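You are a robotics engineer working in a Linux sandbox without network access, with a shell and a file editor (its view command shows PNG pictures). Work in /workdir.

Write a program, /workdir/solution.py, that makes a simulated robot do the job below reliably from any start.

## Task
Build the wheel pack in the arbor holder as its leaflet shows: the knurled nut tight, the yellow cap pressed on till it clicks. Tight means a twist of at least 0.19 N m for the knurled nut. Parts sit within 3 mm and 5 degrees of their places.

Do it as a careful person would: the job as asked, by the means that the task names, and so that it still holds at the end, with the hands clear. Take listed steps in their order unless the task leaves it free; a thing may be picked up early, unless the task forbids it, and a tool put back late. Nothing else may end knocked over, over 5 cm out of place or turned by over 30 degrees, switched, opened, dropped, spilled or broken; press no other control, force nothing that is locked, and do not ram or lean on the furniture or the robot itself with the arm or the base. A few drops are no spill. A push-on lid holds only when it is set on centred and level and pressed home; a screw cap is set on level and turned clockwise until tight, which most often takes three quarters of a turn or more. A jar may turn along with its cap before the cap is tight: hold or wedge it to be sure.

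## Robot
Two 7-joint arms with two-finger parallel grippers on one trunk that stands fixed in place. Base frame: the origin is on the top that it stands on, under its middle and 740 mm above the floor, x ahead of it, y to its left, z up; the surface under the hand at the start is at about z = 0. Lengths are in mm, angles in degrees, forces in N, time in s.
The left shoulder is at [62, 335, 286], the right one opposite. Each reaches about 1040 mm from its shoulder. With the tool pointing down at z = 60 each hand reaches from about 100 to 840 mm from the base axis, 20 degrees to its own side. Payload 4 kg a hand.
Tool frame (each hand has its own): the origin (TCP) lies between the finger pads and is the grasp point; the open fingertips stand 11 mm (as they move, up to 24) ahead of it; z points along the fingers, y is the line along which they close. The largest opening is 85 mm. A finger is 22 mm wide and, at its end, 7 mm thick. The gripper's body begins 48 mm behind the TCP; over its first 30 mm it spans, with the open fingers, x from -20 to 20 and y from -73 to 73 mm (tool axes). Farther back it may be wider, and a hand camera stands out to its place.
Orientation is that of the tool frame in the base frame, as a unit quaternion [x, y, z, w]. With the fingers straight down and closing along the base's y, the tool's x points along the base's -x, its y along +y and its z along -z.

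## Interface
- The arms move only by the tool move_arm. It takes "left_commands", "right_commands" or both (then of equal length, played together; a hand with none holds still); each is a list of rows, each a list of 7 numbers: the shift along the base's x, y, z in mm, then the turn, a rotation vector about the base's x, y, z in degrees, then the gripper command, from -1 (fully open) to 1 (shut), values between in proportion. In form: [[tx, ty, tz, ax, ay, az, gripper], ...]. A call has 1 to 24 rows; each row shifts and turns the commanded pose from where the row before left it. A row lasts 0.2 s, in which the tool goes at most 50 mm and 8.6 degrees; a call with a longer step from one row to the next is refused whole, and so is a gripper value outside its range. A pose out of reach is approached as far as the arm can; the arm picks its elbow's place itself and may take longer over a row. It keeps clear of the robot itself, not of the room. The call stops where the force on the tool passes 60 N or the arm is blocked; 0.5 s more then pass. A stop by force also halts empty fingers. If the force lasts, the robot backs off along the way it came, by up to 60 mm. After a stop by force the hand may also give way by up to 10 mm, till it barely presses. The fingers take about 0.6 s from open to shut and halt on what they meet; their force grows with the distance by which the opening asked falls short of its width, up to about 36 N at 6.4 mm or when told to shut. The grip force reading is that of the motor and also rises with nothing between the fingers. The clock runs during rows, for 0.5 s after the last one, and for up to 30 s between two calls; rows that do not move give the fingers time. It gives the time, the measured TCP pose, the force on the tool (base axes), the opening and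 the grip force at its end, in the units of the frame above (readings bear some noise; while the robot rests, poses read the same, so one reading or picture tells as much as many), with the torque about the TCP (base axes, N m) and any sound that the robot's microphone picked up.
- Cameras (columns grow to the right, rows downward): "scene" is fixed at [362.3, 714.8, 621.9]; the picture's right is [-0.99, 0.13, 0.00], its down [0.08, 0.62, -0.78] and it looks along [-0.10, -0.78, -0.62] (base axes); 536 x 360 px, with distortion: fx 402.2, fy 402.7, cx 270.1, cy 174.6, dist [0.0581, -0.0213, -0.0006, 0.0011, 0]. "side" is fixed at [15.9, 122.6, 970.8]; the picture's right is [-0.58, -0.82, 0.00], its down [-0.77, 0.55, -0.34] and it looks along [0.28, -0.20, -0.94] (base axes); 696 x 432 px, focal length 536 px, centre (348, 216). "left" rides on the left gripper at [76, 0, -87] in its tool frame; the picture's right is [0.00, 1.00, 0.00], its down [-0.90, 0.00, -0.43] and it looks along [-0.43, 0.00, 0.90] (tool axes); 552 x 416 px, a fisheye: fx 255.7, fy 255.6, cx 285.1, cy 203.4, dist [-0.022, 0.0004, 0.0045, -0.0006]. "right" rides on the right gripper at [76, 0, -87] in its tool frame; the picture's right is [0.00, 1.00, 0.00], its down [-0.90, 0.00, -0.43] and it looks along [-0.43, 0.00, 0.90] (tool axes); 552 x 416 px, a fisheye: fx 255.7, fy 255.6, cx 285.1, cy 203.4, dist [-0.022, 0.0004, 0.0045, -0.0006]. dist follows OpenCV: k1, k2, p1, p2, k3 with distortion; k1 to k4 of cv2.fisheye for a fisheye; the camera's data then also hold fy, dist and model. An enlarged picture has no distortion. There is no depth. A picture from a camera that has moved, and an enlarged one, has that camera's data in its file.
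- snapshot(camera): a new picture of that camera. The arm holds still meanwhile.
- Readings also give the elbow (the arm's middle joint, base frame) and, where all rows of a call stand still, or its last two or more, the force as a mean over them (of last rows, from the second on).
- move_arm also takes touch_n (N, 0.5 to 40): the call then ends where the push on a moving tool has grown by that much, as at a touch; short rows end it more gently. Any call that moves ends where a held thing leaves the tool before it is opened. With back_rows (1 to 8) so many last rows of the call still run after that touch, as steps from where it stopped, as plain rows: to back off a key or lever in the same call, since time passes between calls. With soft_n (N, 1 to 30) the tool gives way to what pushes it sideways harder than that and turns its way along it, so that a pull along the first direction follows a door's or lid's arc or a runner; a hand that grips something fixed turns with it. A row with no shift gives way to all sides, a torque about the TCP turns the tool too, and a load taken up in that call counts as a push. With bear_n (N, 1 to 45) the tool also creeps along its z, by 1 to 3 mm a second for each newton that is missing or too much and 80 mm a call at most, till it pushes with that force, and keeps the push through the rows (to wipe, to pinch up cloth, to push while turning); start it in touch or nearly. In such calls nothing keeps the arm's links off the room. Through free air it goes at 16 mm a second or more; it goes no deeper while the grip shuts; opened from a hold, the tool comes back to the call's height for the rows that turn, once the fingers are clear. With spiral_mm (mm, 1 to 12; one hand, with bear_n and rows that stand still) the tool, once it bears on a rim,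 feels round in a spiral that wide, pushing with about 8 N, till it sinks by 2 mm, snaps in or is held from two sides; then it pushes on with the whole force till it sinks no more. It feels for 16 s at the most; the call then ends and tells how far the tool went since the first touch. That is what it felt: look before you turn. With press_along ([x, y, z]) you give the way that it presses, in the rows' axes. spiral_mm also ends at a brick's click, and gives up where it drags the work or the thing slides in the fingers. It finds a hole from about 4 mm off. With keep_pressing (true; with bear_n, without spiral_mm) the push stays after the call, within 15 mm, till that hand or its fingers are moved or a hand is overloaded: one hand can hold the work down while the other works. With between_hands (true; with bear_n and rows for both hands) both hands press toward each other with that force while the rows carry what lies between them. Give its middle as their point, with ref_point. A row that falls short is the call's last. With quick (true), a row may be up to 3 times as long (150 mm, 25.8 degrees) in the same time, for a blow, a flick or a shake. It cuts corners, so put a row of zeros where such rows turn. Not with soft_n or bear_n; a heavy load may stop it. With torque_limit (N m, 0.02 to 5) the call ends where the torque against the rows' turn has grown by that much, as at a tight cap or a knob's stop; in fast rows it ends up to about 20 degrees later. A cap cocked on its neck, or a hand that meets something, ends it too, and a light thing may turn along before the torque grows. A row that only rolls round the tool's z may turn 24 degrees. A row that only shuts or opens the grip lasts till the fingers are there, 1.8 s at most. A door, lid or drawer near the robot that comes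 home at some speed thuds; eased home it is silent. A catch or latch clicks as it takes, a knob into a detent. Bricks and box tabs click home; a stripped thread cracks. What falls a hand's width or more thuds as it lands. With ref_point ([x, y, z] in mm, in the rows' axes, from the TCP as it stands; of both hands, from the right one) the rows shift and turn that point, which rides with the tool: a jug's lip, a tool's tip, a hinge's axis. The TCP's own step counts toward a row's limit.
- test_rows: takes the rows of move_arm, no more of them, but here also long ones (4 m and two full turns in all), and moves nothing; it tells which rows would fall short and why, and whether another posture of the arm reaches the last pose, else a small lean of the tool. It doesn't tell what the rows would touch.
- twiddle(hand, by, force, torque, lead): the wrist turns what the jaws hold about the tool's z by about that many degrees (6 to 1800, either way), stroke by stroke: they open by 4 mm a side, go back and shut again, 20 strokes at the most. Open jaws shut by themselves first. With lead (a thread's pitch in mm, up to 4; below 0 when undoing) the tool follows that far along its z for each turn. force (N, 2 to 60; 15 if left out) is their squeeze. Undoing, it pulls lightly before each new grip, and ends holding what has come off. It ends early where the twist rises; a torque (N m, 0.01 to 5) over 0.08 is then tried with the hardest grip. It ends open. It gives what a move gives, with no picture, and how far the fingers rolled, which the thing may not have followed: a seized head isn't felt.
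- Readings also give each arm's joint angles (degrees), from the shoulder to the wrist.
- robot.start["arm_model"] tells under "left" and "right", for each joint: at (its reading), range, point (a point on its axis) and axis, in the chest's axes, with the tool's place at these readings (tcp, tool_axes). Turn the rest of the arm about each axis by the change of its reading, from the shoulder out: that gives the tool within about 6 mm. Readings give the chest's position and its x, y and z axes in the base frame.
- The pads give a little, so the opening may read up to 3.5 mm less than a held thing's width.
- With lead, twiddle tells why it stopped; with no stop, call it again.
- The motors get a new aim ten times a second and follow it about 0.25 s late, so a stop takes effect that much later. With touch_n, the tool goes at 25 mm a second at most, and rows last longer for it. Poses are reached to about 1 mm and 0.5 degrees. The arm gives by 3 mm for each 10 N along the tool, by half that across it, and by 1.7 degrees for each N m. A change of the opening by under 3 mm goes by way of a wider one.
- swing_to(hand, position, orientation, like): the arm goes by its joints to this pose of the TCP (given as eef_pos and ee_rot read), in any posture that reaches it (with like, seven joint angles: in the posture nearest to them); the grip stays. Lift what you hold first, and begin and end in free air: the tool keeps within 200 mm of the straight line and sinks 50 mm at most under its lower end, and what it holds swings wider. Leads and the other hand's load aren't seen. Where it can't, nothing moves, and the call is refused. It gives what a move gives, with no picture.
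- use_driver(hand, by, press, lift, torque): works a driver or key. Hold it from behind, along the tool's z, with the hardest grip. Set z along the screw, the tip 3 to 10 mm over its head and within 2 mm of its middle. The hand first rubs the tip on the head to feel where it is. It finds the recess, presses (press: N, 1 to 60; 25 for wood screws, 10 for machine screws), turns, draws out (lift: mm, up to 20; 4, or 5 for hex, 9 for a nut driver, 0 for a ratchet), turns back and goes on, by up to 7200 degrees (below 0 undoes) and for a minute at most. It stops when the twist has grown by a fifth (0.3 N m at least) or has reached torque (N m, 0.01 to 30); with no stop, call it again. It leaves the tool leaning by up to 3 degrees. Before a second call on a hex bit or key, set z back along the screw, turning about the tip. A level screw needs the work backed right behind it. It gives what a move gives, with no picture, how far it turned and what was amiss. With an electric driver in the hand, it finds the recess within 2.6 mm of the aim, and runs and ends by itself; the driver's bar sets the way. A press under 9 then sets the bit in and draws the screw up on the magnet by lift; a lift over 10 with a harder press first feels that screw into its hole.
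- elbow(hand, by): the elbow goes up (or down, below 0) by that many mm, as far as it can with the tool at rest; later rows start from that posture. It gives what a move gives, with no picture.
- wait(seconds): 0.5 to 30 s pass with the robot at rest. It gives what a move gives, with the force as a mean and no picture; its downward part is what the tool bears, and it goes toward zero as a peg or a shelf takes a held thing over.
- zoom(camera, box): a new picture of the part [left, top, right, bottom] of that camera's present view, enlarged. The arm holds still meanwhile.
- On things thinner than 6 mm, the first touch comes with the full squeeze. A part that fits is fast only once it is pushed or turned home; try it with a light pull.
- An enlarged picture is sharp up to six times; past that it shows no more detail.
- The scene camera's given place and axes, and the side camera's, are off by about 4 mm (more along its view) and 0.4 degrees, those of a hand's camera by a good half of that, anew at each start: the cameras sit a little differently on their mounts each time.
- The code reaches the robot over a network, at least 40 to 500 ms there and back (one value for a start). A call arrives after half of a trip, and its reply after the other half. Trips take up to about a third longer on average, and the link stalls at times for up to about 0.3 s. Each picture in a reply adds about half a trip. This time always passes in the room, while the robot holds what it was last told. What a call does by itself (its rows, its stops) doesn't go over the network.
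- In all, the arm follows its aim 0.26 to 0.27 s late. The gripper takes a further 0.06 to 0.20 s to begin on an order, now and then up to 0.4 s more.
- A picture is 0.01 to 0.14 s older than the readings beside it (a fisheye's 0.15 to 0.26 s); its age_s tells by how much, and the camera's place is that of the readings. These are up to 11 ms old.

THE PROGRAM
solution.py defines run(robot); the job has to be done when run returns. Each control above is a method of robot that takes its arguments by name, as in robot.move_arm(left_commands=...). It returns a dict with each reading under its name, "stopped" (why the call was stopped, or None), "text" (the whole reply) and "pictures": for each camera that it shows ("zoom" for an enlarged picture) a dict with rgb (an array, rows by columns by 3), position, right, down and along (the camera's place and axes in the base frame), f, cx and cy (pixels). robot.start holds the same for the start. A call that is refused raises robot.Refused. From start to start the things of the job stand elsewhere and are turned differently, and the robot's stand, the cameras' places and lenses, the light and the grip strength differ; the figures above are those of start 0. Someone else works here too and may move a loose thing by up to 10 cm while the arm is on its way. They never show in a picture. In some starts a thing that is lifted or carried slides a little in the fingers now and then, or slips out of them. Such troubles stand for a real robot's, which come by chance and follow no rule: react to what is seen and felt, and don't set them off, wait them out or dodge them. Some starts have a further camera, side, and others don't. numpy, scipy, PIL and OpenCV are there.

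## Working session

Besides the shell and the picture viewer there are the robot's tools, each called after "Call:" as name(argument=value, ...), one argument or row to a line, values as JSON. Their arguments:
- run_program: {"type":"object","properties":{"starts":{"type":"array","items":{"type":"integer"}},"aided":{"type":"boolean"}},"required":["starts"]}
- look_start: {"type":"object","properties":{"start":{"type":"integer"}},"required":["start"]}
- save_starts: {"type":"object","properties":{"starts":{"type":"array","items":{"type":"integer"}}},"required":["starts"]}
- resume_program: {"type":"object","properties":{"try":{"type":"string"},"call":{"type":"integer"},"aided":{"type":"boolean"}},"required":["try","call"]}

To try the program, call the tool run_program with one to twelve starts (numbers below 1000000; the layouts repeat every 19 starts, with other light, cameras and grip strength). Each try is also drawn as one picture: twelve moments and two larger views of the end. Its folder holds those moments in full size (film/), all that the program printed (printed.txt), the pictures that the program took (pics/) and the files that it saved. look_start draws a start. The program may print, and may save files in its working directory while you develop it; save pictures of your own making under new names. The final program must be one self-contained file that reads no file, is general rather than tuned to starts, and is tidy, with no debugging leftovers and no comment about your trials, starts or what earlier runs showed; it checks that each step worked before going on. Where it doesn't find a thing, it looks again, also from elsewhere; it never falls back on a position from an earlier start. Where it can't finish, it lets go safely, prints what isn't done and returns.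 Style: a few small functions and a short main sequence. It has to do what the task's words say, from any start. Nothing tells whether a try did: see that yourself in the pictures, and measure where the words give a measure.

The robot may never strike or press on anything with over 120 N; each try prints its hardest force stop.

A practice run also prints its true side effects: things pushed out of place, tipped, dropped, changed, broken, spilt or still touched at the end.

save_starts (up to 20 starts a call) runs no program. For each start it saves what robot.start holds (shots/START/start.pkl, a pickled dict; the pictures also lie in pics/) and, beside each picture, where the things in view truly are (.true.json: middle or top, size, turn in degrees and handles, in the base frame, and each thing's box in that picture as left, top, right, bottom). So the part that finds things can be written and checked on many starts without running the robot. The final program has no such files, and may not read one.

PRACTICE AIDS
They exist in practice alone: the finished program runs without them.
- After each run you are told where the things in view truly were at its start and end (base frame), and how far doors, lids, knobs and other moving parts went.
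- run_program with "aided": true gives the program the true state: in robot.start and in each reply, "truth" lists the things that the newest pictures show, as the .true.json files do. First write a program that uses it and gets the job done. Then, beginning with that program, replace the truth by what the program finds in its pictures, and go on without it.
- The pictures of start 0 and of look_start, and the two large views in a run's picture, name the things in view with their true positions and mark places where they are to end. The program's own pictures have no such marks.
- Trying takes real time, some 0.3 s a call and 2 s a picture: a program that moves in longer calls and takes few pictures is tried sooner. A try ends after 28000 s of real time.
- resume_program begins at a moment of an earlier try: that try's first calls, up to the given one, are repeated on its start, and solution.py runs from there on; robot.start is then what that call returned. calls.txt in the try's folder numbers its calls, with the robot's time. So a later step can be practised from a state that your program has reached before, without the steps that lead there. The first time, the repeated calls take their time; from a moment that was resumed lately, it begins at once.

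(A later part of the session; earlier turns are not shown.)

View /tmp/a.png

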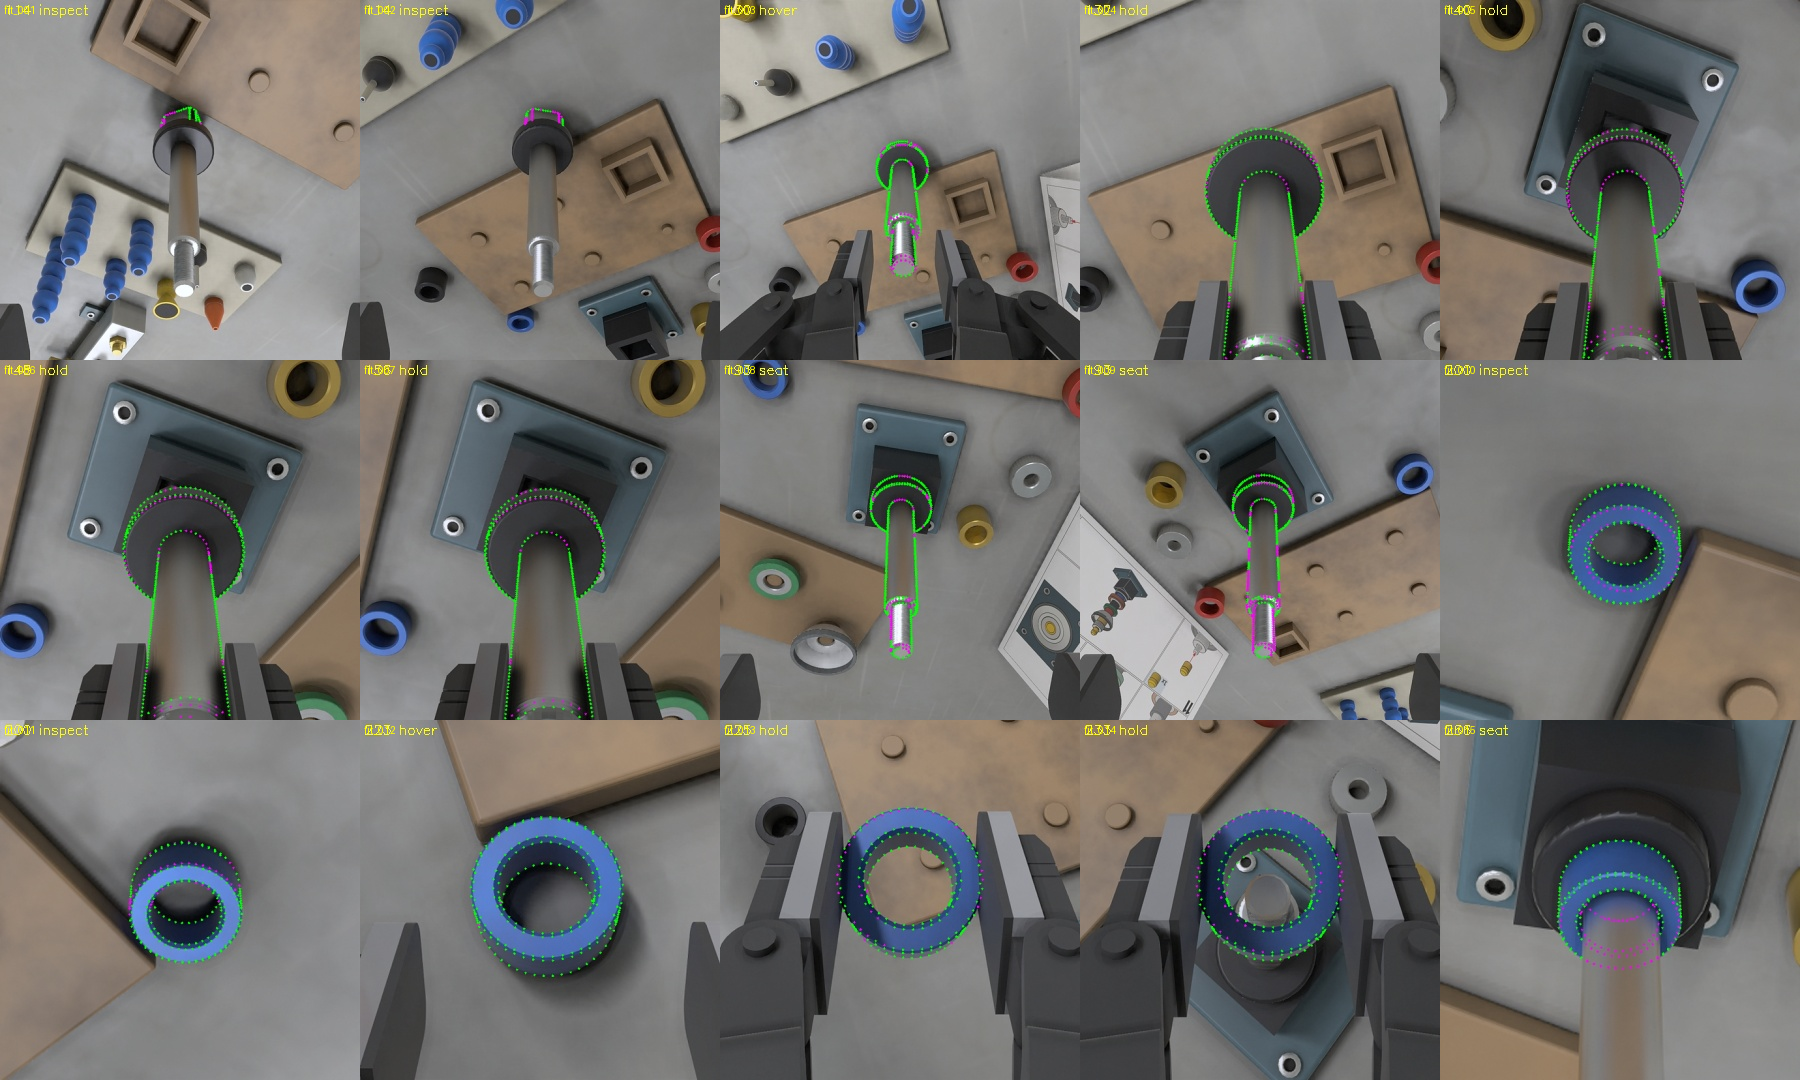

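```bash
cd /workdir; ls; ls src dev; cat build.sh; wc -l src/*
```

```text
__pycache__
build.sh
collect.py
dat.py
data
dev
exp0.py
last.sh
lg.sh
lib0.py
mont.py
ortho.py
pics
rect.py
resume.txt
runs
shots
sol.py
solution.py
src
start0
t1.py
t10.py
t11.py
t12.py
t13.py
t14.py
t15.py
t16.py
t17.py
t2.py
t3.py
t4.py
t5.py
t6.py
t7.py
t8.py
t9.py
tr.py
dev:
dev.py
exp.py

src:
10_head.py
20_shapes.py
30_vision.py
40_finding.py
45_bench.py
50_arm.py
60_plan.py
70_looking.py
80_job.py
#!/bin/bash
# sol.py: library for offline tests; solution.py: with dev logging, or clean with "final"
cd /workdir; cat src/*.py > sol.py
if [ "$1" = final ]; then cp sol.py solution.py; else cat sol.py dev/dev.py > solution.py; fi
   70 src/10_head.py
  164 src/20_shapes.py
  194 src/30_vision.py
   88 src/40_finding.py
  103 src/45_bench.py
  170 src/50_arm.py
  202 src/60_plan.py
  151 src/70_looking.py
  194 src/80_job.py
 1336 total
```

```bash
cd /workdir; cat src/10_head* src/20_shapes* src/30_vision*
```

```text
"""Builds the wheel pack: arbor into its holder, spacers and wheels onto it, nut tight, cap pressed on.

Lengths are in mm and angles in degrees. A pose is a pair (point, 3 x 3 matrix of axes) in the base frame.
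"""
from dataclasses import dataclass
from functools import cached_property, lru_cache
from itertools import product

import cv2
import numpy as np
from scipy import ndimage
from scipy.optimize import least_squares
from scipy.spatial.transform import Rotation

X, Y, Z = np.eye(3)


class Failed(Exception):
    """A step did not work."""


# ---------------------------------------------------------------- geometry

def unit(v):
    return np.asarray(v, float) / np.linalg.norm(v, axis=-1, keepdims=True)


def turn(axis, degrees):
    return cv2.Rodrigues(np.radians(degrees) * np.asarray(axis, float))[0]


def turn_vector(matrix):
    return Rotation.from_matrix(matrix).as_rotvec(degrees=True)


def angle(a, b):
    return np.degrees(np.arccos(np.clip(unit(a) @ unit(b), -1, 1)))


def heading(degrees):
    return np.array([np.cos(np.radians(degrees)), np.sin(np.radians(degrees)), 0])


def frame(z, x=(1, 0.01, 0.02)):
    """Axes with the given z, and x as near to the given one as can be."""
    z = unit(z)
    x = unit(x - z * (z @ x) + 1e-9 * np.array([1, 2, 0]))
    return np.array([x, [z[1] * x[2] - z[2] * x[1], z[2] * x[0] - z[0] * x[2], z[0] * x[1] - z[1] * x[0]], z]).T


def placed(pose, points):
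    return pose[0] + points @ pose[1].T


def compose(outer, inner):
    return placed(outer, inner[0]), outer[1] @ inner[1]


def inverse(pose):
    return -pose[0] @ pose[1], pose[1].T


def shifted(pose, by):
    return pose[0] + by, pose[1]


def lattice(*axes):
    return np.stack(np.meshgrid(*axes, indexing="ij"), -1).astype(float)


# ---------------------------------------------------------------- the parts' shapes

def line_samples(segments, step=2.0):
    """Points along straight edges, with the edges' directions."""
    points, tangents = [], []
    for a, b in np.asarray(segments, float):
        n = max(1, int(np.linalg.norm(b - a) / step))
        points.append(a + np.outer((np.arange(n) + 0.5) / n, b - a))
        tangents.append(np.tile(unit(b - a), (n, 1)))
    return np.vstack(points), np.vstack(tangents)


def circle_samples(radius, z, step=2.0):
    n = int(2 * np.pi * radius / step)
    out = np.array([heading(a) for a in (np.arange(n) + 0.5) * 360 / n])
    return radius * out + z * Z, np.cross(Z, out)


def joined(samples):
    return tuple(np.vstack(column) for column in zip(*samples))


def outline(corners, z):
    corners = [(x, y, z) for x, y in corners]
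    return list(zip(corners, corners[1:] + corners[:1]))


def rectangle(x, y, z):
    return outline([(x, y), (-x, y), (-x, -y), (x, -y)], z)


def unhidden(points, eye, inside):
    """Which of the points the eye sees past the solid that inside() describes."""
    steps = np.arange(1.5, 60, 2.5)[:, None, None]
    return ~inside(points + steps * unit(eye - points)).any(0)


class Turned:
    """A solid of revolution about z, given by the corners (radius, z) of its section."""

    def __init__(self, section, marks=(), plain=()):
        self.section = np.array(section, float)
        self.radius, self.low, self.high = self.section[:, 0].max(), self.section[:, 1].min(), self.section[:, 1].max()
        corners = [c for c in section if c not in plain]
        self.circles = joined([circle_samples(r, z) for r, z in corners + list(marks) if r > 0])
        self.sides = [(a, b) for a, b in zip(section, section[1:] + section[:1])
                      if abs(a[1] - b[1]) > 3 and a[0] > 0 and a in corners and b in corners]
        self.solid = np.zeros((int(4 * (self.high - self.low)) + 9, int(4 * self.radius) + 9), np.uint8)
        cv2.fillPoly(self.solid, [np.int32(np.round(4 * (self.section - [0, self.low - 1])))], 1)
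        self.solid = cv2.erode(self.solid, np.ones((3, 3)))

    def inside(self, p):
        row = np.clip(4 * (p[..., 2] - self.low + 1) + 0.5, 0, self.solid.shape[0] - 1)
        column = np.minimum(4 * np.hypot(p[..., 0], p[..., 1]) + 0.5, self.solid.shape[1] - 1)
        return self.solid[row.astype(int), column.astype(int)] > 0

    @lru_cache(maxsize=20000)
    def seen_from(self, polar, distance):
        """The creases and outlines that show to an eye in the xz plane."""
        eye = distance * turn(Y, polar)[:, 2]
        samples = [self.circles]
        for (r0, z0), (r1, z1) in self.sides:
            cosine = (r0 + (eye[2] - z0) * (r1 - r0) / (z1 - z0)) / max(eye[0], 1e-6)
            if abs(cosine) < 1:
                for sign in (1, -1):
                    out = heading(sign * np.degrees(np.arccos(cosine)))
                    samples.append(line_samples([(r0 * out + z0 * Z, r1 * out + z1 * Z)], 1.5))
        points, tangents = joined(samples)
        shown = unhidden(points, eye, self.inside)
        return points[shown], tangents[shown]

    def edges(self, pose, eye):
        centre, axis = pose[0], pose[1][:, 2]
        axes, distance = frame(axis, eye - centre), np.linalg.norm(eye - centre)
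        points, tangents = self.seen_from(2 * round(angle(axis, eye - centre) / 2), 1.1 ** round(np.log(distance) / 0.0953))
        return centre + points @ axes.T, tangents @ axes.T

    def depth(self, axis):
        """How far the lowest point lies under the origin."""
        return (self.section[:, 0] * np.hypot(axis[0], axis[1]) - self.section[:, 1] * axis[2]).max()

    @cached_property
    def skin(self):
        """Points all over the surface."""
        ends = np.c_[self.section[:, 0], 0 * self.section[:, 0], self.section[:, 1]]
        section = np.vstack([ends, line_samples(list(zip(ends, np.roll(ends, -1, 0))))[0]])
        return np.vstack([circle_samples(r, z, 1.5)[0] for r, _, z in section if r > 1])


class Wire:
    """A solid given by its edges and by a test for the points that it hides."""

    def __init__(self, samples, inside):
        (self.points, self.tangents), self.inside = joined(samples), inside

    def edges(self, pose, eye):
        centre, axes = pose
        shown = unhidden(self.points, (eye - centre) @ axes, self.inside)
        return centre + self.points[shown] @ axes.T, self.tangents[shown] @ axes.T


def ring(radius, height, bore=10.25, bevel=0.6, hub=None):
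    h = height / 2
    upper = [(bore, h - 1), (bore + 1, h)] + ([(radius - bevel, h), (radius, h - bevel)] if bevel else [(radius, h)])
    return Turned(upper + [(r, -z) for r, z in upper[::-1]], marks=[(hub, h), (hub, -h)] if hub else [])


def in_foot(p):
    x, y = np.abs(p[..., 0]), np.abs(p[..., 1])
    return ((np.maximum(x, y) < 14.6) & (x + y < 25.6) & (np.abs(p[..., 2] + 21) < 14.6)) | ARBOR.inside(p)


def in_holder(p):
    out = np.abs(p[..., :2]).max(-1)
    return (out > 16.9) & (out < BLOCK - 0.4) & (p[..., 2] < SOCKET_TOP - 0.4)


# The arbor's origin is the middle of its flange, the holder's lies on the bench, the others' is their middle.
FOOT_END, FLANGE, SHOULDER, TIP = -36.0, 6.0, 115.0, 148.0
PLATE, BLOCK, SOCKET_TOP, BOARD, PEDESTAL = (45, 55), 27.0, 52.0, 12.0, 24.0
ARBOR = Turned([(0, -36), (14.5, -36), (14.5, -6), (23.5, -6), (24, -5.5), (24, 5.5), (23.5, 6), (9.9, 6), (9.9, 114),
                (8.9, 115), (5.8, 115), (5.8, 146.5), (4.5, 148), (0, 148)], plain=[(14.5, -36), (14.5, -6)])
OCTAGON = [(15, 11), (11, 15), (-11, 15), (-15, 11), (-15, -11), (-11, -15), (11, -15), (15, -11)]
FOOT = Wire([line_samples(outline(OCTAGON, -36) + [((x, y, -35), (x, y, -7)) for x, y in OCTAGON])], in_foot)
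SCREWS = [np.array([x, y, 0]) for x in (-33, 33) for y in (-43, 43)]
HOLDER = Wire([line_samples(rectangle(r, r, SOCKET_TOP - z)) for r, z in ((BLOCK, 0), (16.85, 0), (15.35, 1.5))]
              + [(at + p, t) for at in SCREWS for p, t in (circle_samples(5.85, 14.5, 1.5), circle_samples(3.05, 14.9, 1.5))],
              in_holder)
CUP = Turned([(10.25, -13), (10.25, -9), (11.25, -8), (22, -8), (33.5, 8), (33, 14), (37.5, 14), (37.5, 7), (25, -14), (11.25, -14)])
CAP = Turned([(0, 9), (6.5, 9), (9.5, 5.2), (9.5, -9), (7.2, -9), (6.2, -8), (6.2, 4), (0, 4)], marks=[(9.5, 1.8)])


@dataclass(eq=False)
class Part:
    name: str
    shape: Turned
    colour: str
    band: tuple  # radius, lower and upper end of the cylinder on which the fingers may press
    seat: float  # the height of its origin in the finished pack
    reversible: bool = True
    pose: tuple = None
    fitted: bool = False

    def covers(self, point):
        return np.linalg.norm((placed(self.pose, self.shape.skin[::9]) - point)[:, :2], axis=1).min() < 4


def kit():
    """The parts in the leaflet's order."""
    def plain(name, colour, radius, height, floor, **details):
        return Part(name, ring(radius, height, **details), colour, (radius, -height / 2, height / 2), floor + height / 2)

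    return [Part("arbor", ARBOR, "black", (9.9, FLANGE, SHOULDER), SOCKET_TOP + FLANGE, reversible=False),
            plain("blue spacer", "blue", 16, 15, 64),
            plain("wide wheel", "orange", 30, 12, 79, hub=22.5),
            plain("black spacer", "black", 16, 24, 91),
            plain("narrow wheel", "green", 25, 8, 115, hub=17.5),
            plain("red spacer", "red", 16, 18, 123),
            Part("cup wheel", CUP, "grey", (37.5, 6, 14), 155, reversible=False),
            plain("brass bush", "brass", 16, 28, 147),
            plain("knurled nut", "grey", 17, 16, 175, bore=6.1),
            Part("yellow cap", CAP, "yellow", (9.5, -9, 5), 202, reversible=False)]


# ---------------------------------------------------------------- pictures

BINS, CELL = 12, 2
CELLS = lattice(np.arange(-80, 760, CELL), np.arange(-700, 760, CELL), [0])[:, :, 0]
COLOURS = {  # ranges of hue (degrees), saturation and brightness (the bench has 1)
    "red": ((-20, 9), (0.45, 1), (0.25, 9)),
    "orange": ((9, 24), (0.5, 1), (0.5, 9)),
    "brass": ((36, 56), (0.42, 1), (0.35, 9)),
    "yellow": ((40, 62), (0.62, 1), (0.6, 9)),
    "green": ((110, 165), (0.3, 1), (0.25, 9)),
    "blue": ((208, 240), (0.5, 1), (0.3, 9)),
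    "teal": ((180, 212), (0.18, 0.62), (0.25, 1.3)),
    "wood": ((20, 38), (0.2, 0.62), (0.45, 2)),
    "beige": ((35, 56), (0.065, 0.22), (0.6, 1.6)),
    "black": ((-60, 300), (0, 0.35), (0, 0.62)),
    "grey": ((-60, 300), (0, 0.17), (0.6, 9)),
}


def mounted(camera, error):
    position, axes = camera
    return position + axes @ error[:3], axes @ turn(error[3:], 1)


class View:
    """An enlarged (so undistorted) picture with its camera."""

    def __init__(self, picture, white, mount):
        axes = np.stack([picture[k] for k in ("right", "down", "along")], 1)
        self.given = np.array(picture["position"]), Rotation.from_matrix(axes).as_matrix()
        self.f, self.middle = picture["f"], np.array([picture["cx"], picture["cy"]]) - 0.5
        self.rgb = picture["rgb"].astype(np.float32) / np.float32(white)
        self.size = np.array(self.rgb.shape[1::-1])
        self.mount = mount

    @property
    def camera(self):
        """The camera's pose, corrected by the shift and turn in which its mount is off."""
        return mounted(self.given, self.mount)

    def project(self, points, camera=None):
        eye, axes = camera or self.camera
        local = (points - eye) @ axes
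        return self.f * local[..., :2] / np.maximum(local[..., 2:], 1) + self.middle

    def within(self, pixels, margin=2):
        return ((pixels > margin) & (pixels < self.size - 1 - margin)).all(-1)

    def scale(self, point):
        """Pixels for each mm at that point."""
        eye, axes = self.camera
        return self.f / max((point - eye) @ axes[:, 2], 1)

    def sample(self, image, points):
        """The image's values at a lattice of points, and which of them are in view."""
        pixels = self.project(points).astype(np.float32)
        return cv2.remap(image.astype(np.float32), pixels, None, cv2.INTER_LINEAR), self.within(pixels)

    @cached_property
    def hsv(self):
        hsv = cv2.cvtColor(cv2.GaussianBlur(self.rgb, (0, 0), 0.8), cv2.COLOR_RGB2HSV)
        hsv[..., 0] = (hsv[..., 0] + 60) % 360 - 60
        bench = (hsv[..., 1] < 0.15) & (hsv[..., 2] > 70) & (hsv[..., 2] < 175)
        hsv[..., 2] /= np.median(hsv[..., 2][bench]) if bench.mean() > 0.05 else 115
        return hsv

    def mask(self, colour):
        low, high = np.array(COLOURS[colour], np.float32).T
        return ((self.hsv >= low) & (self.hsv <= high)).all(-1)

    def contrast(self):
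        """Where grey is much lighter or darker than its surroundings."""
        light = np.uint8(np.clip(50 * np.log(self.hsv[..., 2] + 0.05) + 160, 0, 255))
        return (cv2.absdiff(light, cv2.medianBlur(light, 161)) > 11) & (self.hsv[..., 1] < 0.25)

    @cached_property
    def edges(self):
        """Edge points; and for each direction and pixel the nearest such point and its distance."""
        image = cv2.GaussianBlur(np.log(self.rgb + 40), (0, 0), 0.9 if self.f < 700 else 1.3)
        gx, gy = cv2.Sobel(image, -1, 1, 0), cv2.Sobel(image, -1, 0, 1)
        xx, yy, xy = (gx * gx).sum(2), (gy * gy).sum(2), (gx * gy).sum(2)
        strength, normal = np.sqrt(xx + yy), np.arctan2(2 * xy, xx - yy) / 2
        across = np.dstack([np.cos(normal), np.sin(normal)])
        pixels = np.float32(np.dstack(np.indices(strength.shape)[::-1]))
        ahead, behind = (cv2.remap(strength, pixels + s * across, None, cv2.INTER_LINEAR) for s in (1, -1))
        least = np.maximum(4 * np.median(strength), 0.14 * cv2.dilate(strength, np.ones((21, 21))))
        ridge = strength > np.maximum(np.maximum(ahead, behind), least)
        pixels += across * ((ahead - behind) / (4 * strength - 2 * ahead - 2 * behind + 1e-6) * ridge)[..., None]
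        points, nearest, distance, first = [], [], [], 0
        for k in range(BINS):
            chosen = ridge & (np.cos(2 * (normal - k * np.pi / BINS)) > np.cos(2 * np.pi / BINS))
            chosen[0, 0] = True
            d, label = cv2.distanceTransformWithLabels(np.uint8(~chosen), cv2.DIST_L2, 5, labelType=cv2.DIST_LABEL_PIXEL)
            points.append(pixels[chosen])
            nearest.append(np.uint16(np.minimum(label - 1 + first, 65535)))
            distance.append(np.uint8(np.minimum(4 * d, 255)))
            first += chosen.sum()
        return np.vstack(points), np.array(nearest), np.array(distance)

    def outline(self, shape, pose, camera=None):
        """The shape's visible edge points, their pixels, their normals in the picture and their direction bins."""
        camera = camera or self.camera
        points, tangents = shape.edges(pose, camera[0])
        pixels = self.project(points, camera)
        along = unit(self.project(points + 0.1 * tangents, camera) - pixels + 1e-9)
        normals = along[:, ::-1] * [-1, 1]
        return points, pixels, normals, np.round(np.arctan2(normals[:, 1], normals[:, 0]) * BINS / np.pi).astype(int) % BINS


def match(view, shape, pose, reach):
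    """Pairs the shape's edge points with the picture's: points, directions of the gaps, gaps (mm) and weights."""
    eye, axes = view.camera
    points, pixels, normals, bins = view.outline(shape, pose)
    seen = view.within(pixels)
    points, pixels, normals, bins = points[seen], pixels[seen], normals[seen], bins[seen]
    found, nearest, _ = view.edges
    column, row = np.round(pixels).astype(int).T
    offset = found[nearest[bins, row, column]] - pixels
    plane = np.c_[normals, -((pixels - view.middle) * normals).sum(1) / view.f] @ axes.T
    scale = view.f / ((points - eye) @ axes[:, 2]) * np.linalg.norm(plane, axis=1)
    gap = (offset * normals).sum(1) / scale
    away = np.hypot(gap, np.maximum(np.linalg.norm(offset, axis=1) - 1, 0) / scale / 2)
    weight = np.maximum(1 - (away / np.maximum(reach, 1.8 / scale)) ** 2, 0) ** 2
    return points, unit(plane), gap, weight


def support(views, shape, pose, reach=0.7):
    """The share of the shape's edges that the views bear out, low unless they do so in both directions."""
    found, wanted = 0, 10
    for view in views:
        _, push, _, weight = match(view, shape, pose, reach)
        normals = push @ view.camera[1][:, :2]
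        found += np.sqrt(abs(np.linalg.det(normals.T @ (normals * weight[:, None]))))
        wanted += np.sqrt(abs(np.linalg.det(normals.T @ normals)))
    return found / wanted


def refine(views, shape, pose, reaches=(4, 3, 2, 2, 1.5, 1, 1, 0.7, 0.7), freedom=np.eye(6)):
    """Fits the pose to the edges by the motions that freedom's rows allow. Gives it with the share of edges borne out."""
    centre, axes = pose
    for reach in reaches:
        points, push, gap, weight = (np.concatenate(c) for c in zip(*(match(v, shape, (centre, axes), reach) for v in views)))
        rows = np.hstack([push, np.cross(points - centre, push) / 20]) @ freedom.T
        step = np.linalg.solve(rows.T @ (rows * weight[:, None]) + 0.2 * np.eye(len(freedom)), rows.T @ (weight * gap)) @ freedom
        centre, axes = centre + step[:3], turn(step[3:] / 20, np.degrees(1)) @ axes
    return (centre, axes), support(views, shape, (centre, axes), reaches[-1])


def search(views, shape, poses, shifts, blur=2.0, keep=4):
    """Tries each pose at each shift and gives the few whose edges lie nearest to the pictures'."""
    total, count = np.zeros((len(poses), len(shifts))), np.full((len(poses), 1), 10.0)
    for view in views:
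        camera, distance = view.camera, view.edges[2]
        middle = np.mean([pose[0] for pose in poses], 0)
        moves = np.round(view.project(middle + shifts) - view.project(middle)).astype(int) @ [1, view.size[0]]
        worth = np.exp(-0.5 * (np.arange(256, dtype=np.float32) / (4 * blur * view.scale(middle))) ** 2)
        for k, pose in enumerate(poses):
            _, pixels, _, bins = view.outline(shape, pose, camera)
            used = np.linspace(0, len(pixels) - 1, 60).astype(int)
            used = used[view.within(pixels[used])]
            index = bins[used] * distance[0].size + np.round(pixels[used]).astype(int) @ [1, view.size[0]]
            total[k] += worth[distance.take(index[:, None] + moves, mode="clip")].sum(0)
            count[k] += len(used)
    score = total / count
    return [(poses[k][0] + shifts[score[k].argmax()], poses[k][1]) for k in np.argsort(-score.max(1))[:keep]]


def best_fit(views, shape, poses, **options):
    return max((refine(views, shape, pose, **options) for pose in poses), key=lambda fit: fit[1])


def mosaic(views, images, points):
    """The mean of the views' images at a lattice of points."""
    total, seen = 0, 0
    for view, image in zip(views, images):
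        values, within = view.sample(image, points)
        total, seen = total + values * within, seen + within
    return total / np.maximum(seen, 1)


def peaks(views, masks, height, radius, most):
    """The places at that height where the views agree best that their masks are set."""
    points = CELLS + height * Z
    share = ndimage.gaussian_filter(mosaic(views, masks, points), 0.6 * radius / CELL)
    top = (share == ndimage.maximum_filter(share, 7)) & (share > 0.03)
    return points[top][np.argsort(-share[top])[:most]]


def showing(views, point, most=4):
    """The views that show the point best."""
    views = [view for view in views if view.within(view.project(point), 12)]
    return sorted(views, key=lambda view: -view.scale(point) * (view.camera[0] - point)[2] / np.linalg.norm(view.camera[0] - point))[:most]
```

```bash
cd /workdir; cat src/40_finding* src/45_bench* src/50_arm*
```

```text
# ---------------------------------------------------------------- finding things

FLAT = np.eye(6)[[0, 1, 5]]
UPRIGHT = np.eye(6)[[0, 1, 2, 5]]


def around(reach, step, heights=(0,)):
    span = np.arange(-reach, reach + 0.01, step)
    return lattice(span, span, heights).reshape(-1, 3)


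def find_holder(views):
    fits = [((0 * Z, np.eye(3)), 0)]
    for seed in peaks(views, [view.mask("teal") for view in views], BOARD, 75, 3):
        poses = [(seed * [1, 1, 0], turn(Z, yaw)) for yaw in range(-90, 90, 3)]
        fits += [best_fit([view], HOLDER, search([view], HOLDER, poses, around(39, 1.5), blur=1), reaches=(2, 1.5, 1, 1),
                          freedom=UPRIGHT) for view in showing(views, seed)]
    (centre, axes), score = max(fits, key=lambda fit: fit[1])
    return (centre * [1, 1, 0], axes), score


def calibrate(views, rough):
    """From one camera's views of the holder from several sides: the holder's pose, and how the camera's mount is off."""
    marks = lattice((-30, 30), (-30, 30), (BOARD, SOCKET_TOP)).reshape(-1, 3)
    poses = [(rough[0] + z * Z, rough[1] @ turn(Z, yaw)) for z in range(-9, 10, 3) for yaw in (-1.5, 0, 1.5)]
    fits = [best_fit([view], HOLDER, search([view], HOLDER, poses, around(15, 0.6), blur=0.5),
                     reaches=(1, 1, 0.7, 0.7, 0.5, 0.5), freedom=UPRIGHT) for view in views]
    seen = [(view, view.project(placed(pose, marks))) for view, (pose, score) in zip(views, fits) if score > 0.35]
    if len(seen) < 3:
        return None

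    def holder(x):
        return rough[0] + [x[0], x[1], 0], rough[1] @ turn(Z, x[2])

    def errors(x):
        gaps = [view.project(placed(holder(x), marks), mounted(view.given, x[3:])) - pixels for view, pixels in seen]
        return np.r_[np.ravel(gaps), x[3:] / [2, 2, 3, 0.25, 0.25, 0.25]]

    x = least_squares(errors, np.zeros(9), loss="soft_l1").x
    return holder(x), x[3:]


def resting_poses(part, point):
    """The ways in which the part may rest on the bench, its middle over the point."""
    if part.shape is ARBOR:
        tilts, step = (0, 91, 97), 6
    else:
        tilts, step = range(0, 91 if part.reversible else 181, 15), 15
    axes = [turn(Z, yaw) @ turn(Y, tilt) for tilt in tilts
            for yaw in np.linspace(0, 360, 1 + int(360 / step * np.sin(np.radians(tilt))), endpoint=False)]
    return [(point * [1, 1, 0] + Z * part.shape.depth(a[:, 2]), a) for a in axes]


def colour_share(views, part, pose):
    """How much of the part's surface at this pose has the part's colour."""
    skin = part.shape.skin[::7]
    points = placed(pose, skin[(np.abs(skin[:, 2]) <= FLANGE) | (part.shape is not ARBOR)])[None]
    values, seen = zip(*(view.sample(view.mask(part.colour), points) for view in views))
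    return (np.array(values) * seen).sum() / (np.sum(seen) + 1)


def fit_near(views, part, point):
    """The pose near the point that explains the views best, and its score."""
    floors = (PEDESTAL, BOARD, 0) if part.shape.radius > 24 else (BOARD, 0)
    pose, score = best_fit(views, part.shape, search(views, part.shape, resting_poses(part, point), around(max(16, 0.8 * part.shape.radius), 2, floors)))
    return pose, score * min(1.0, colour_share(views, part, pose) / 0.4)


def find(views, part, others):
    """Looks for the part all over the views, away from the other parts. Gives its likeliest pose and the score."""
    masks = [view.contrast() if part.colour == "grey" else view.mask(part.colour) for view in views]
    height = PEDESTAL + 10 if part.shape.radius > 24 else 20
    seeds = peaks(views, masks, height, min(part.shape.radius, 30), 6 if part.colour not in ("grey", "black") else 30)
    fits = [(None, 0)]
    for seed in seeds:
        near = showing(views, seed)
        if len(near) > 1 and not any(other.covers(seed) for other in others):
            fits.append(fit_near(near, part, seed))
    return max(fits, key=lambda fit: fit[1])


def foot_pose(views, pose):
    """The arbor's pose, turned about its axis so that its x and y lie along the sides of its square foot."""
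    poses = [(pose[0], pose[1] @ turn(Z, yaw)) for yaw in np.arange(0, 90, 1.0)]
    scores = ndimage.gaussian_filter1d([support(views, FOOT, pose, 0.8) for pose in poses], 1, mode="wrap")
    return poses[scores.argmax()]


# ---------------------------------------------------------------- what stands in the way

LEAFLET = 210  # half its width
BOARD_BUMPS = (  # pegs, socket and pedestals of the two boards: x, y, half width, height
    [(-35, 3, 8, 17), (45, 3, 8, 17), (-35, -81, 8, 17), (45, -81, 8, 17), (45, 83, 5, 17), (-35, 83, 22, 26)],
    [(-35, 0, 10, 29), (35, -81, 10, 29), (30, 79, 10, 29), (-45, -83, 5, 17)])


def cell_of(points):
    index = np.clip((points[..., :2] - CELLS[0, 0, :2]) / CELL + 0.5, 0, np.array(CELLS.shape[:2]) - 1).astype(int)
    return index[..., 0], index[..., 1]


def block(pose, x, y, half, height):
    """The heights of an upright block that stands at (x, y) in the pose's frame."""
    return height * (np.abs(((CELLS - pose[0]) @ pose[1])[..., :2] - (x, y)) <= half).all(-1)


def rectangles(views, colour):
    """Poses and half sizes of the boards of that colour."""
    mask = np.uint8(mosaic(views, [view.mask(colour) for view in views], CELLS + BOARD * Z) > 0.5)
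    mask = cv2.morphologyEx(cv2.morphologyEx(mask, cv2.MORPH_OPEN, np.ones((5, 5))), cv2.MORPH_CLOSE, np.ones((17, 17)))
    for contour in cv2.findContours(mask, cv2.RETR_EXTERNAL, cv2.CHAIN_APPROX_NONE)[0]:
        if cv2.contourArea(contour) > 9000 / CELL ** 2:
            middle, size, yaw = cv2.minAreaRect(np.float32(CELLS[contour[:, 0, 1], contour[:, 0, 0], :2]))
            yield (np.r_[middle, 0], turn(Z, yaw + 90 * (size[0] > size[1]))), np.sort(size) / 2 + 1


def board_heights(views, pose):
    """Tells the two wooden boards, and which way round they lie, by their pegs."""
    def shape(bumps):
        tops = [(np.array([x, y, 0]), line_samples(rectangle(r, r, z)) if r > 20 else circle_samples(r, z)) for x, y, r, z in bumps]
        return Wire([(at + p, t) for at, (p, t) in tops], lambda p: p[..., 2] < 0)

    near = showing(views, pose[0], 6)
    choices = [(bumps, (pose[0], pose[1] @ turn(Z, yaw))) for bumps in BOARD_BUMPS for yaw in (0, 180)]
    bumps, pose = max(choices, key=lambda choice: support(near, shape(choice[0]), choice[1], 2.5))
    return np.max([block(pose, 0, 0, (80, 125), BOARD)] + [block(pose, x, y, r + 1, z) for x, y, r, z in bumps], 0)


def kit_heights(views, pose, half):
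    """The neighbouring job's board: what stands on it is carved out by where the views see past it."""
    heights = block(pose, 0, 0, half, BOARD)
    board, bench = [view.mask("beige") for view in views], [view.mask("beige") | view.mask("grey") for view in views]
    cells = CELLS[heights > 0][None]
    solid, top = True, BOARD
    for z in range(18, 130, 4):
        solid = solid & (mosaic(views, board if z < 40 else bench, cells + z * Z)[0] < 0.15)
        top = np.where(solid, z + 4, top)
    heights[heights > 0] = top
    return heights


def best_edge(worth, yaw):
    sums = ndimage.uniform_filter1d(worth[cell_of(CELLS @ turn(Z, yaw).T)], 2 * LEAFLET // CELL, 1, mode="constant")
    return sums.max(), yaw, sums.argmax()


def leaflet_heights(views, holder):
    """The leaflets lean back from their lower edges, which show as long steps from the grey bench to white paper."""
    light = mosaic(views, [view.hsv[..., 2] * (view.hsv[..., 1] < 0.15) for view in views], CELLS + 2 * Z)
    seen = mosaic(views, [np.ones(view.size[::-1]) for view in views], CELLS) > 0.5
    paper, bench = (np.roll(ndimage.uniform_filter(light, 3), shift, 0) for shift in (-3, 4))
    sheet = np.roll(ndimage.uniform_filter(np.float32(light > 1.2), (21, 3)), -12, 0) > 0.55
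    step = sheet & (paper > 1.2) & (paper > 1.3 * bench) & (bench > 0.4) & (CELLS[..., 0] > holder[0][0] + 90)
    worth = np.where(step, 1.0, -0.5) * ndimage.binary_erosion(seen, iterations=10)
    heights = np.zeros(light.shape)
    while True:
        score, yaw, index = max(best_edge(worth, yaw) for yaw in np.arange(-15, 15.1, 0.5))
        if score < 0.1:
            return heights
        local = CELLS @ turn(Z, yaw) - CELLS.reshape(-1, 3)[index]
        beside = np.abs(local[..., 1]) < LEAFLET + 3
        heights = np.maximum(heights, beside * np.clip(1.45 * (local[..., 0] + 4), 0, 270))
        worth[beside] = -0.5


def fixed_heights(holder):
    """The holder, the robot's trunk and the arms' feet."""
    base = (0 * Z, np.eye(3))
    return np.max([block(holder, 0, 0, PLATE, BOARD), block(holder, 0, 0, BLOCK + 1, SOCKET_TOP), block(base, 0, 0, 50, 120),
                   block(base, 0, 0, (88, 28), 120), block(base, -60, 0, (85, 30), 2000)]
                  + [block(holder, x, y, 6, 15) for x, y, _ in SCREWS]
                  + [340 * (np.linalg.norm(CELLS - (60, y, 0), axis=-1) < 60) for y in (-330, 330)], 0)


def part_heights(parts):
    heights = np.zeros(CELLS.shape[:2], np.float32)
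    for part in parts:
        points = placed(part.pose, part.shape.skin)
        np.maximum.at(heights, cell_of(points), points[:, 2])
    return heights


def bench_heights(views, holder, parts):
    """The heights of all that stands on the bench, but for the parts."""
    under_parts = ndimage.binary_dilation(part_heights(parts) > 0, iterations=3)
    kits = [kit_heights(views, pose, half) for pose, half in rectangles(views, "beige")]
    return np.max([fixed_heights(holder), leaflet_heights(views, holder)]
                  + [board_heights(views, pose) for pose, _ in rectangles(views, "wood")]
                  + [np.where(under_parts, np.minimum(heights, BOARD), heights) for heights in kits], 0).astype(np.float32)


# ---------------------------------------------------------------- the arms

UPPER_ARM, FOREARM, HAND = 420.8, 314.3, 309.5
JOINT_RANGES = np.array([(-175, 175), (-126, 126), (-175, 175), (2, 145), (-175, 175), (-117, 117), (-175, 175)])
JOINT_SIGNS = {"left": np.array([-1, 1, 1, 1, 1, 1, 1]), "right": np.array([1, 1, -1, 1, -1, 1, -1])}
CAMERA, PALM, OPEN = np.array([76, 0, -87.0]), -48.0, 85.0


def tool(azimuth, lean=0):
    """The axes of a tool that points down, its camera to that azimuth, and then leans so that the camera rises."""
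    return turn(Z, azimuth - 180) @ turn(Y, 180 + lean)


def tip_depth(width):
    """How far the fingertips stand ahead of the TCP at this opening."""
    return np.sqrt(57 ** 2 - (width / 2 - 5.5) ** 2) - 32.4


def hand_boxes(width):
    """The hand at this opening as boxes, each with its ranges of x, |y| and z."""
    inner, tip = width / 2, tip_depth(width)
    return np.array([[(-11, 11), (inner, inner + 7), (tip - 6, tip)],
                     [(-11, 11), (inner, inner + 13), (tip - 40, tip - 6)],
                     [(-20, 20), (inner, inner + 34), (PALM, tip - 39)],
                     [(-21, 21), (inner, 66), (PALM, -34)],
                     [(-22, 22), (0, max(66, inner + 33)), (-100, PALM)],
                     [(-59, 100), (0, 21), (-121, -82)],
                     [(30, 82), (0, 48), (-167, -140)],
                     [(-40, 40), (0, 40), (-260, -100)]])


@lru_cache(maxsize=100)
def hand_skin(width):
    """Points all over the hand at this opening."""
    points = []
    for k, box in enumerate(hand_boxes(width)):
        step = 4 if k < 2 else 10
        grid = lattice(*(np.linspace(a, b, 2 + int((b - a) / step)) for a, b in box)).reshape(-1, 3)
        points.append(grid[np.isclose(grid[..., None], box).any((1, 2))])
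    points = np.vstack(points)
    return np.vstack([points, points * [1, -1, 1]])


def in_hand(points, width, margin):
    """Whether any of the points (tool frame) lies in the hand. The margin does not apply toward the pads."""
    boxes = hand_boxes(width) + [(-margin, margin), (0, margin), (-margin, margin)]
    boxes[:4, 1, 0] += 0.5
    points = np.c_[points[:, 0], np.abs(points[:, 1]), points[:, 2]][:, None]
    return ((points >= boxes[..., 0]) & (points <= boxes[..., 1])).all(-1).any()


def white_of(picture):
    pixels = picture["rgb"][::4, ::4].reshape(-1, 3).astype(float)
    grey = pixels[(np.ptp(pixels, axis=1) < 0.25 * pixels.max(1)) & (pixels.max(1) > 60)]
    return np.median(grey / grey[:, 1:2], 0)


class Arm:
    """One arm with its hand and camera."""

    def __init__(self, robot, side):
        self.robot, self.side, self.reading = robot, side, robot.start
        self.outward = Y if side == "left" else -Y
        self.shoulder = np.array([60, 0, 285.8]) + 330 * self.outward
        self.lens = robot.start["pictures"][side]
        axes = np.stack([self.lens[k] for k in ("right", "down", "along")], 1)
        self.camera = compose(inverse(self.pose), (np.array(self.lens["position"]), axes))
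        self.white, self.mount = white_of(self.lens), np.zeros(6)
        self.opening = OPEN
        self.holder = None  # the holder's pose as this arm measures it
        self.part, self.hold = None, None  # the part in the hand, and its pose in the tool frame

    def read(self, name):
        return np.array(self.reading[f"{self.side}_{name}"], float)

    @property
    def pose(self):
        return self.read("eef_pos"), Rotation.from_quat(self.read("ee_rot")).as_matrix()

    @property
    def joints(self):
        return self.read("joint angles") * JOINT_SIGNS[self.side]

    def solve(self, pose):
        """The joint angles for this pose with the elbow up, or None."""
        reach = pose[0] - HAND * pose[1][:, 2] - self.shoulder
        d = np.linalg.norm(reach)
        if not 250 < d < 730:
            return None
        q1 = np.degrees(np.arctan2(reach[1], reach[0]))
        q2 = np.degrees(np.arccos(reach[2] / d) - np.arccos((UPPER_ARM ** 2 + d * d - FOREARM ** 2) / (2 * UPPER_ARM * d)))
        q4 = np.degrees(np.arccos((d * d - UPPER_ARM ** 2 - FOREARM ** 2) / (2 * UPPER_ARM * FOREARM)))
        m = (turn(Z, q1) @ turn(Y, q2 + q4)).T @ pose[1]
        wrist = np.degrees([np.arctan2(m[1, 2], m[0, 2]), np.arccos(np.clip(m[2, 2], -1, 1)), np.arctan2(-m[2, 1], m[2, 0])])
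        if abs(wrist[0]) > 115:
            wrist = (wrist * [1, -1, 1] + [360, 180, 360]) % 360 - 180
        return np.r_[q1, q2, 0, q4, wrist]

    def chain(self, joints):
        """The elbow, the wrist and the tool's pose at these joint angles."""
        upper = turn(Z, joints[0]) @ turn(Y, joints[1])
        fore = upper @ turn(Z, joints[2]) @ turn(Y, joints[3])
        hand = fore @ turn(Z, joints[4]) @ turn(Y, joints[5]) @ turn(Z, joints[6] + 180)
        elbow = self.shoulder + UPPER_ARM * upper[:, 2]
        wrist = elbow + FOREARM * fore[:, 2]
        return elbow, wrist, (wrist + HAND * hand[:, 2], hand)

    def call(self, control, **arguments):
        """Calls one of the robot's controls for this hand. Gives why it stopped, if it did."""
        if control != "move_arm":
            arguments["hand"] = self.side
        try:
            self.reading = getattr(self.robot, control)(**arguments)
        except self.robot.Refused as refusal:
            raise Failed(f"{control} was refused: {refusal}")
        return self.reading["stopped"]

    def play(self, rows, **options):
        """Plays rows of shifts and turns with the grip as it is."""
        grip = float(np.clip(1 - 2 * self.opening / OPEN, -1, 1))
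        return self.call("move_arm", **{f"{self.side}_commands": [[*map(float, row), grip] for row in rows]}, **options)

    def move(self, pose, step=30.0, **options):
        """Goes straight to the pose. Gives why it stopped, if it did."""
        while True:
            now = self.pose
            way = np.r_[pose[0] - now[0], turn_vector(pose[1] @ now[1].T)]
            count = int(max(np.linalg.norm(way[:3]) / step, np.linalg.norm(way[3:]) / 6)) + 1
            stopped = self.play([way / count] * min(count, 24), **options)
            if stopped or count <= 24 or np.linalg.norm(self.pose[0] - now[0]) < 1:
                return stopped

    def settle(self, pose, **options):
        """Goes to the pose, and corrects what is left over."""
        for _ in range(3):
            stopped = self.move(pose, **options)
            if stopped or (np.linalg.norm(self.pose[0] - pose[0]) < 1.1 and np.linalg.norm(turn_vector(pose[1] @ self.pose[1].T)) < 0.7):
                return stopped

    def grip(self, opening):
        self.opening = min(opening, OPEN)
        self.play([np.zeros(6)] * 3)

    def swing(self, joints, pose):
        self.call("swing_to", position=pose[0].tolist(), orientation=Rotation.from_matrix(pose[1]).as_quat().tolist(),
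                  like=(joints * JOINT_SIGNS[self.side]).tolist())
        if self.reading["stopped"]:
            raise Failed(f"the {self.side} arm was stopped on its way")

    def rest(self, seconds=0.5):
        self.reading = self.robot.wait(seconds=seconds)

    def view(self, point, radius):
        """An enlarged picture of what lies within the radius around the point."""
        self.rest()
        x, y, z = placed(inverse(compose(self.pose, self.camera)), point)
        off = np.hypot(x, y) + 1e-6
        half = min(self.lens["f"] * np.arctan(radius / np.hypot(off, z)), 200)
        middle = self.lens["f"] * np.arctan2(off, z) * np.array([x, y]) / off + (self.lens["cx"], self.lens["cy"])
        middle = np.clip(middle, half + 1, np.array(self.lens["rgb"].shape[1::-1]) - half - 1)
        reply = self.robot.zoom(camera=self.side, box=np.r_[middle - half, middle + half].tolist())
        return View(reply["pictures"]["zoom"], self.white, self.mount)

    def load(self):
        """Points all over the hand and the part in it (tool frame)."""
        if self.part is None:
            return hand_skin(self.opening)
        return np.vstack([hand_skin(2 * self.part.band[0]), placed(self.hold, self.part.shape.skin[::5])])
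```

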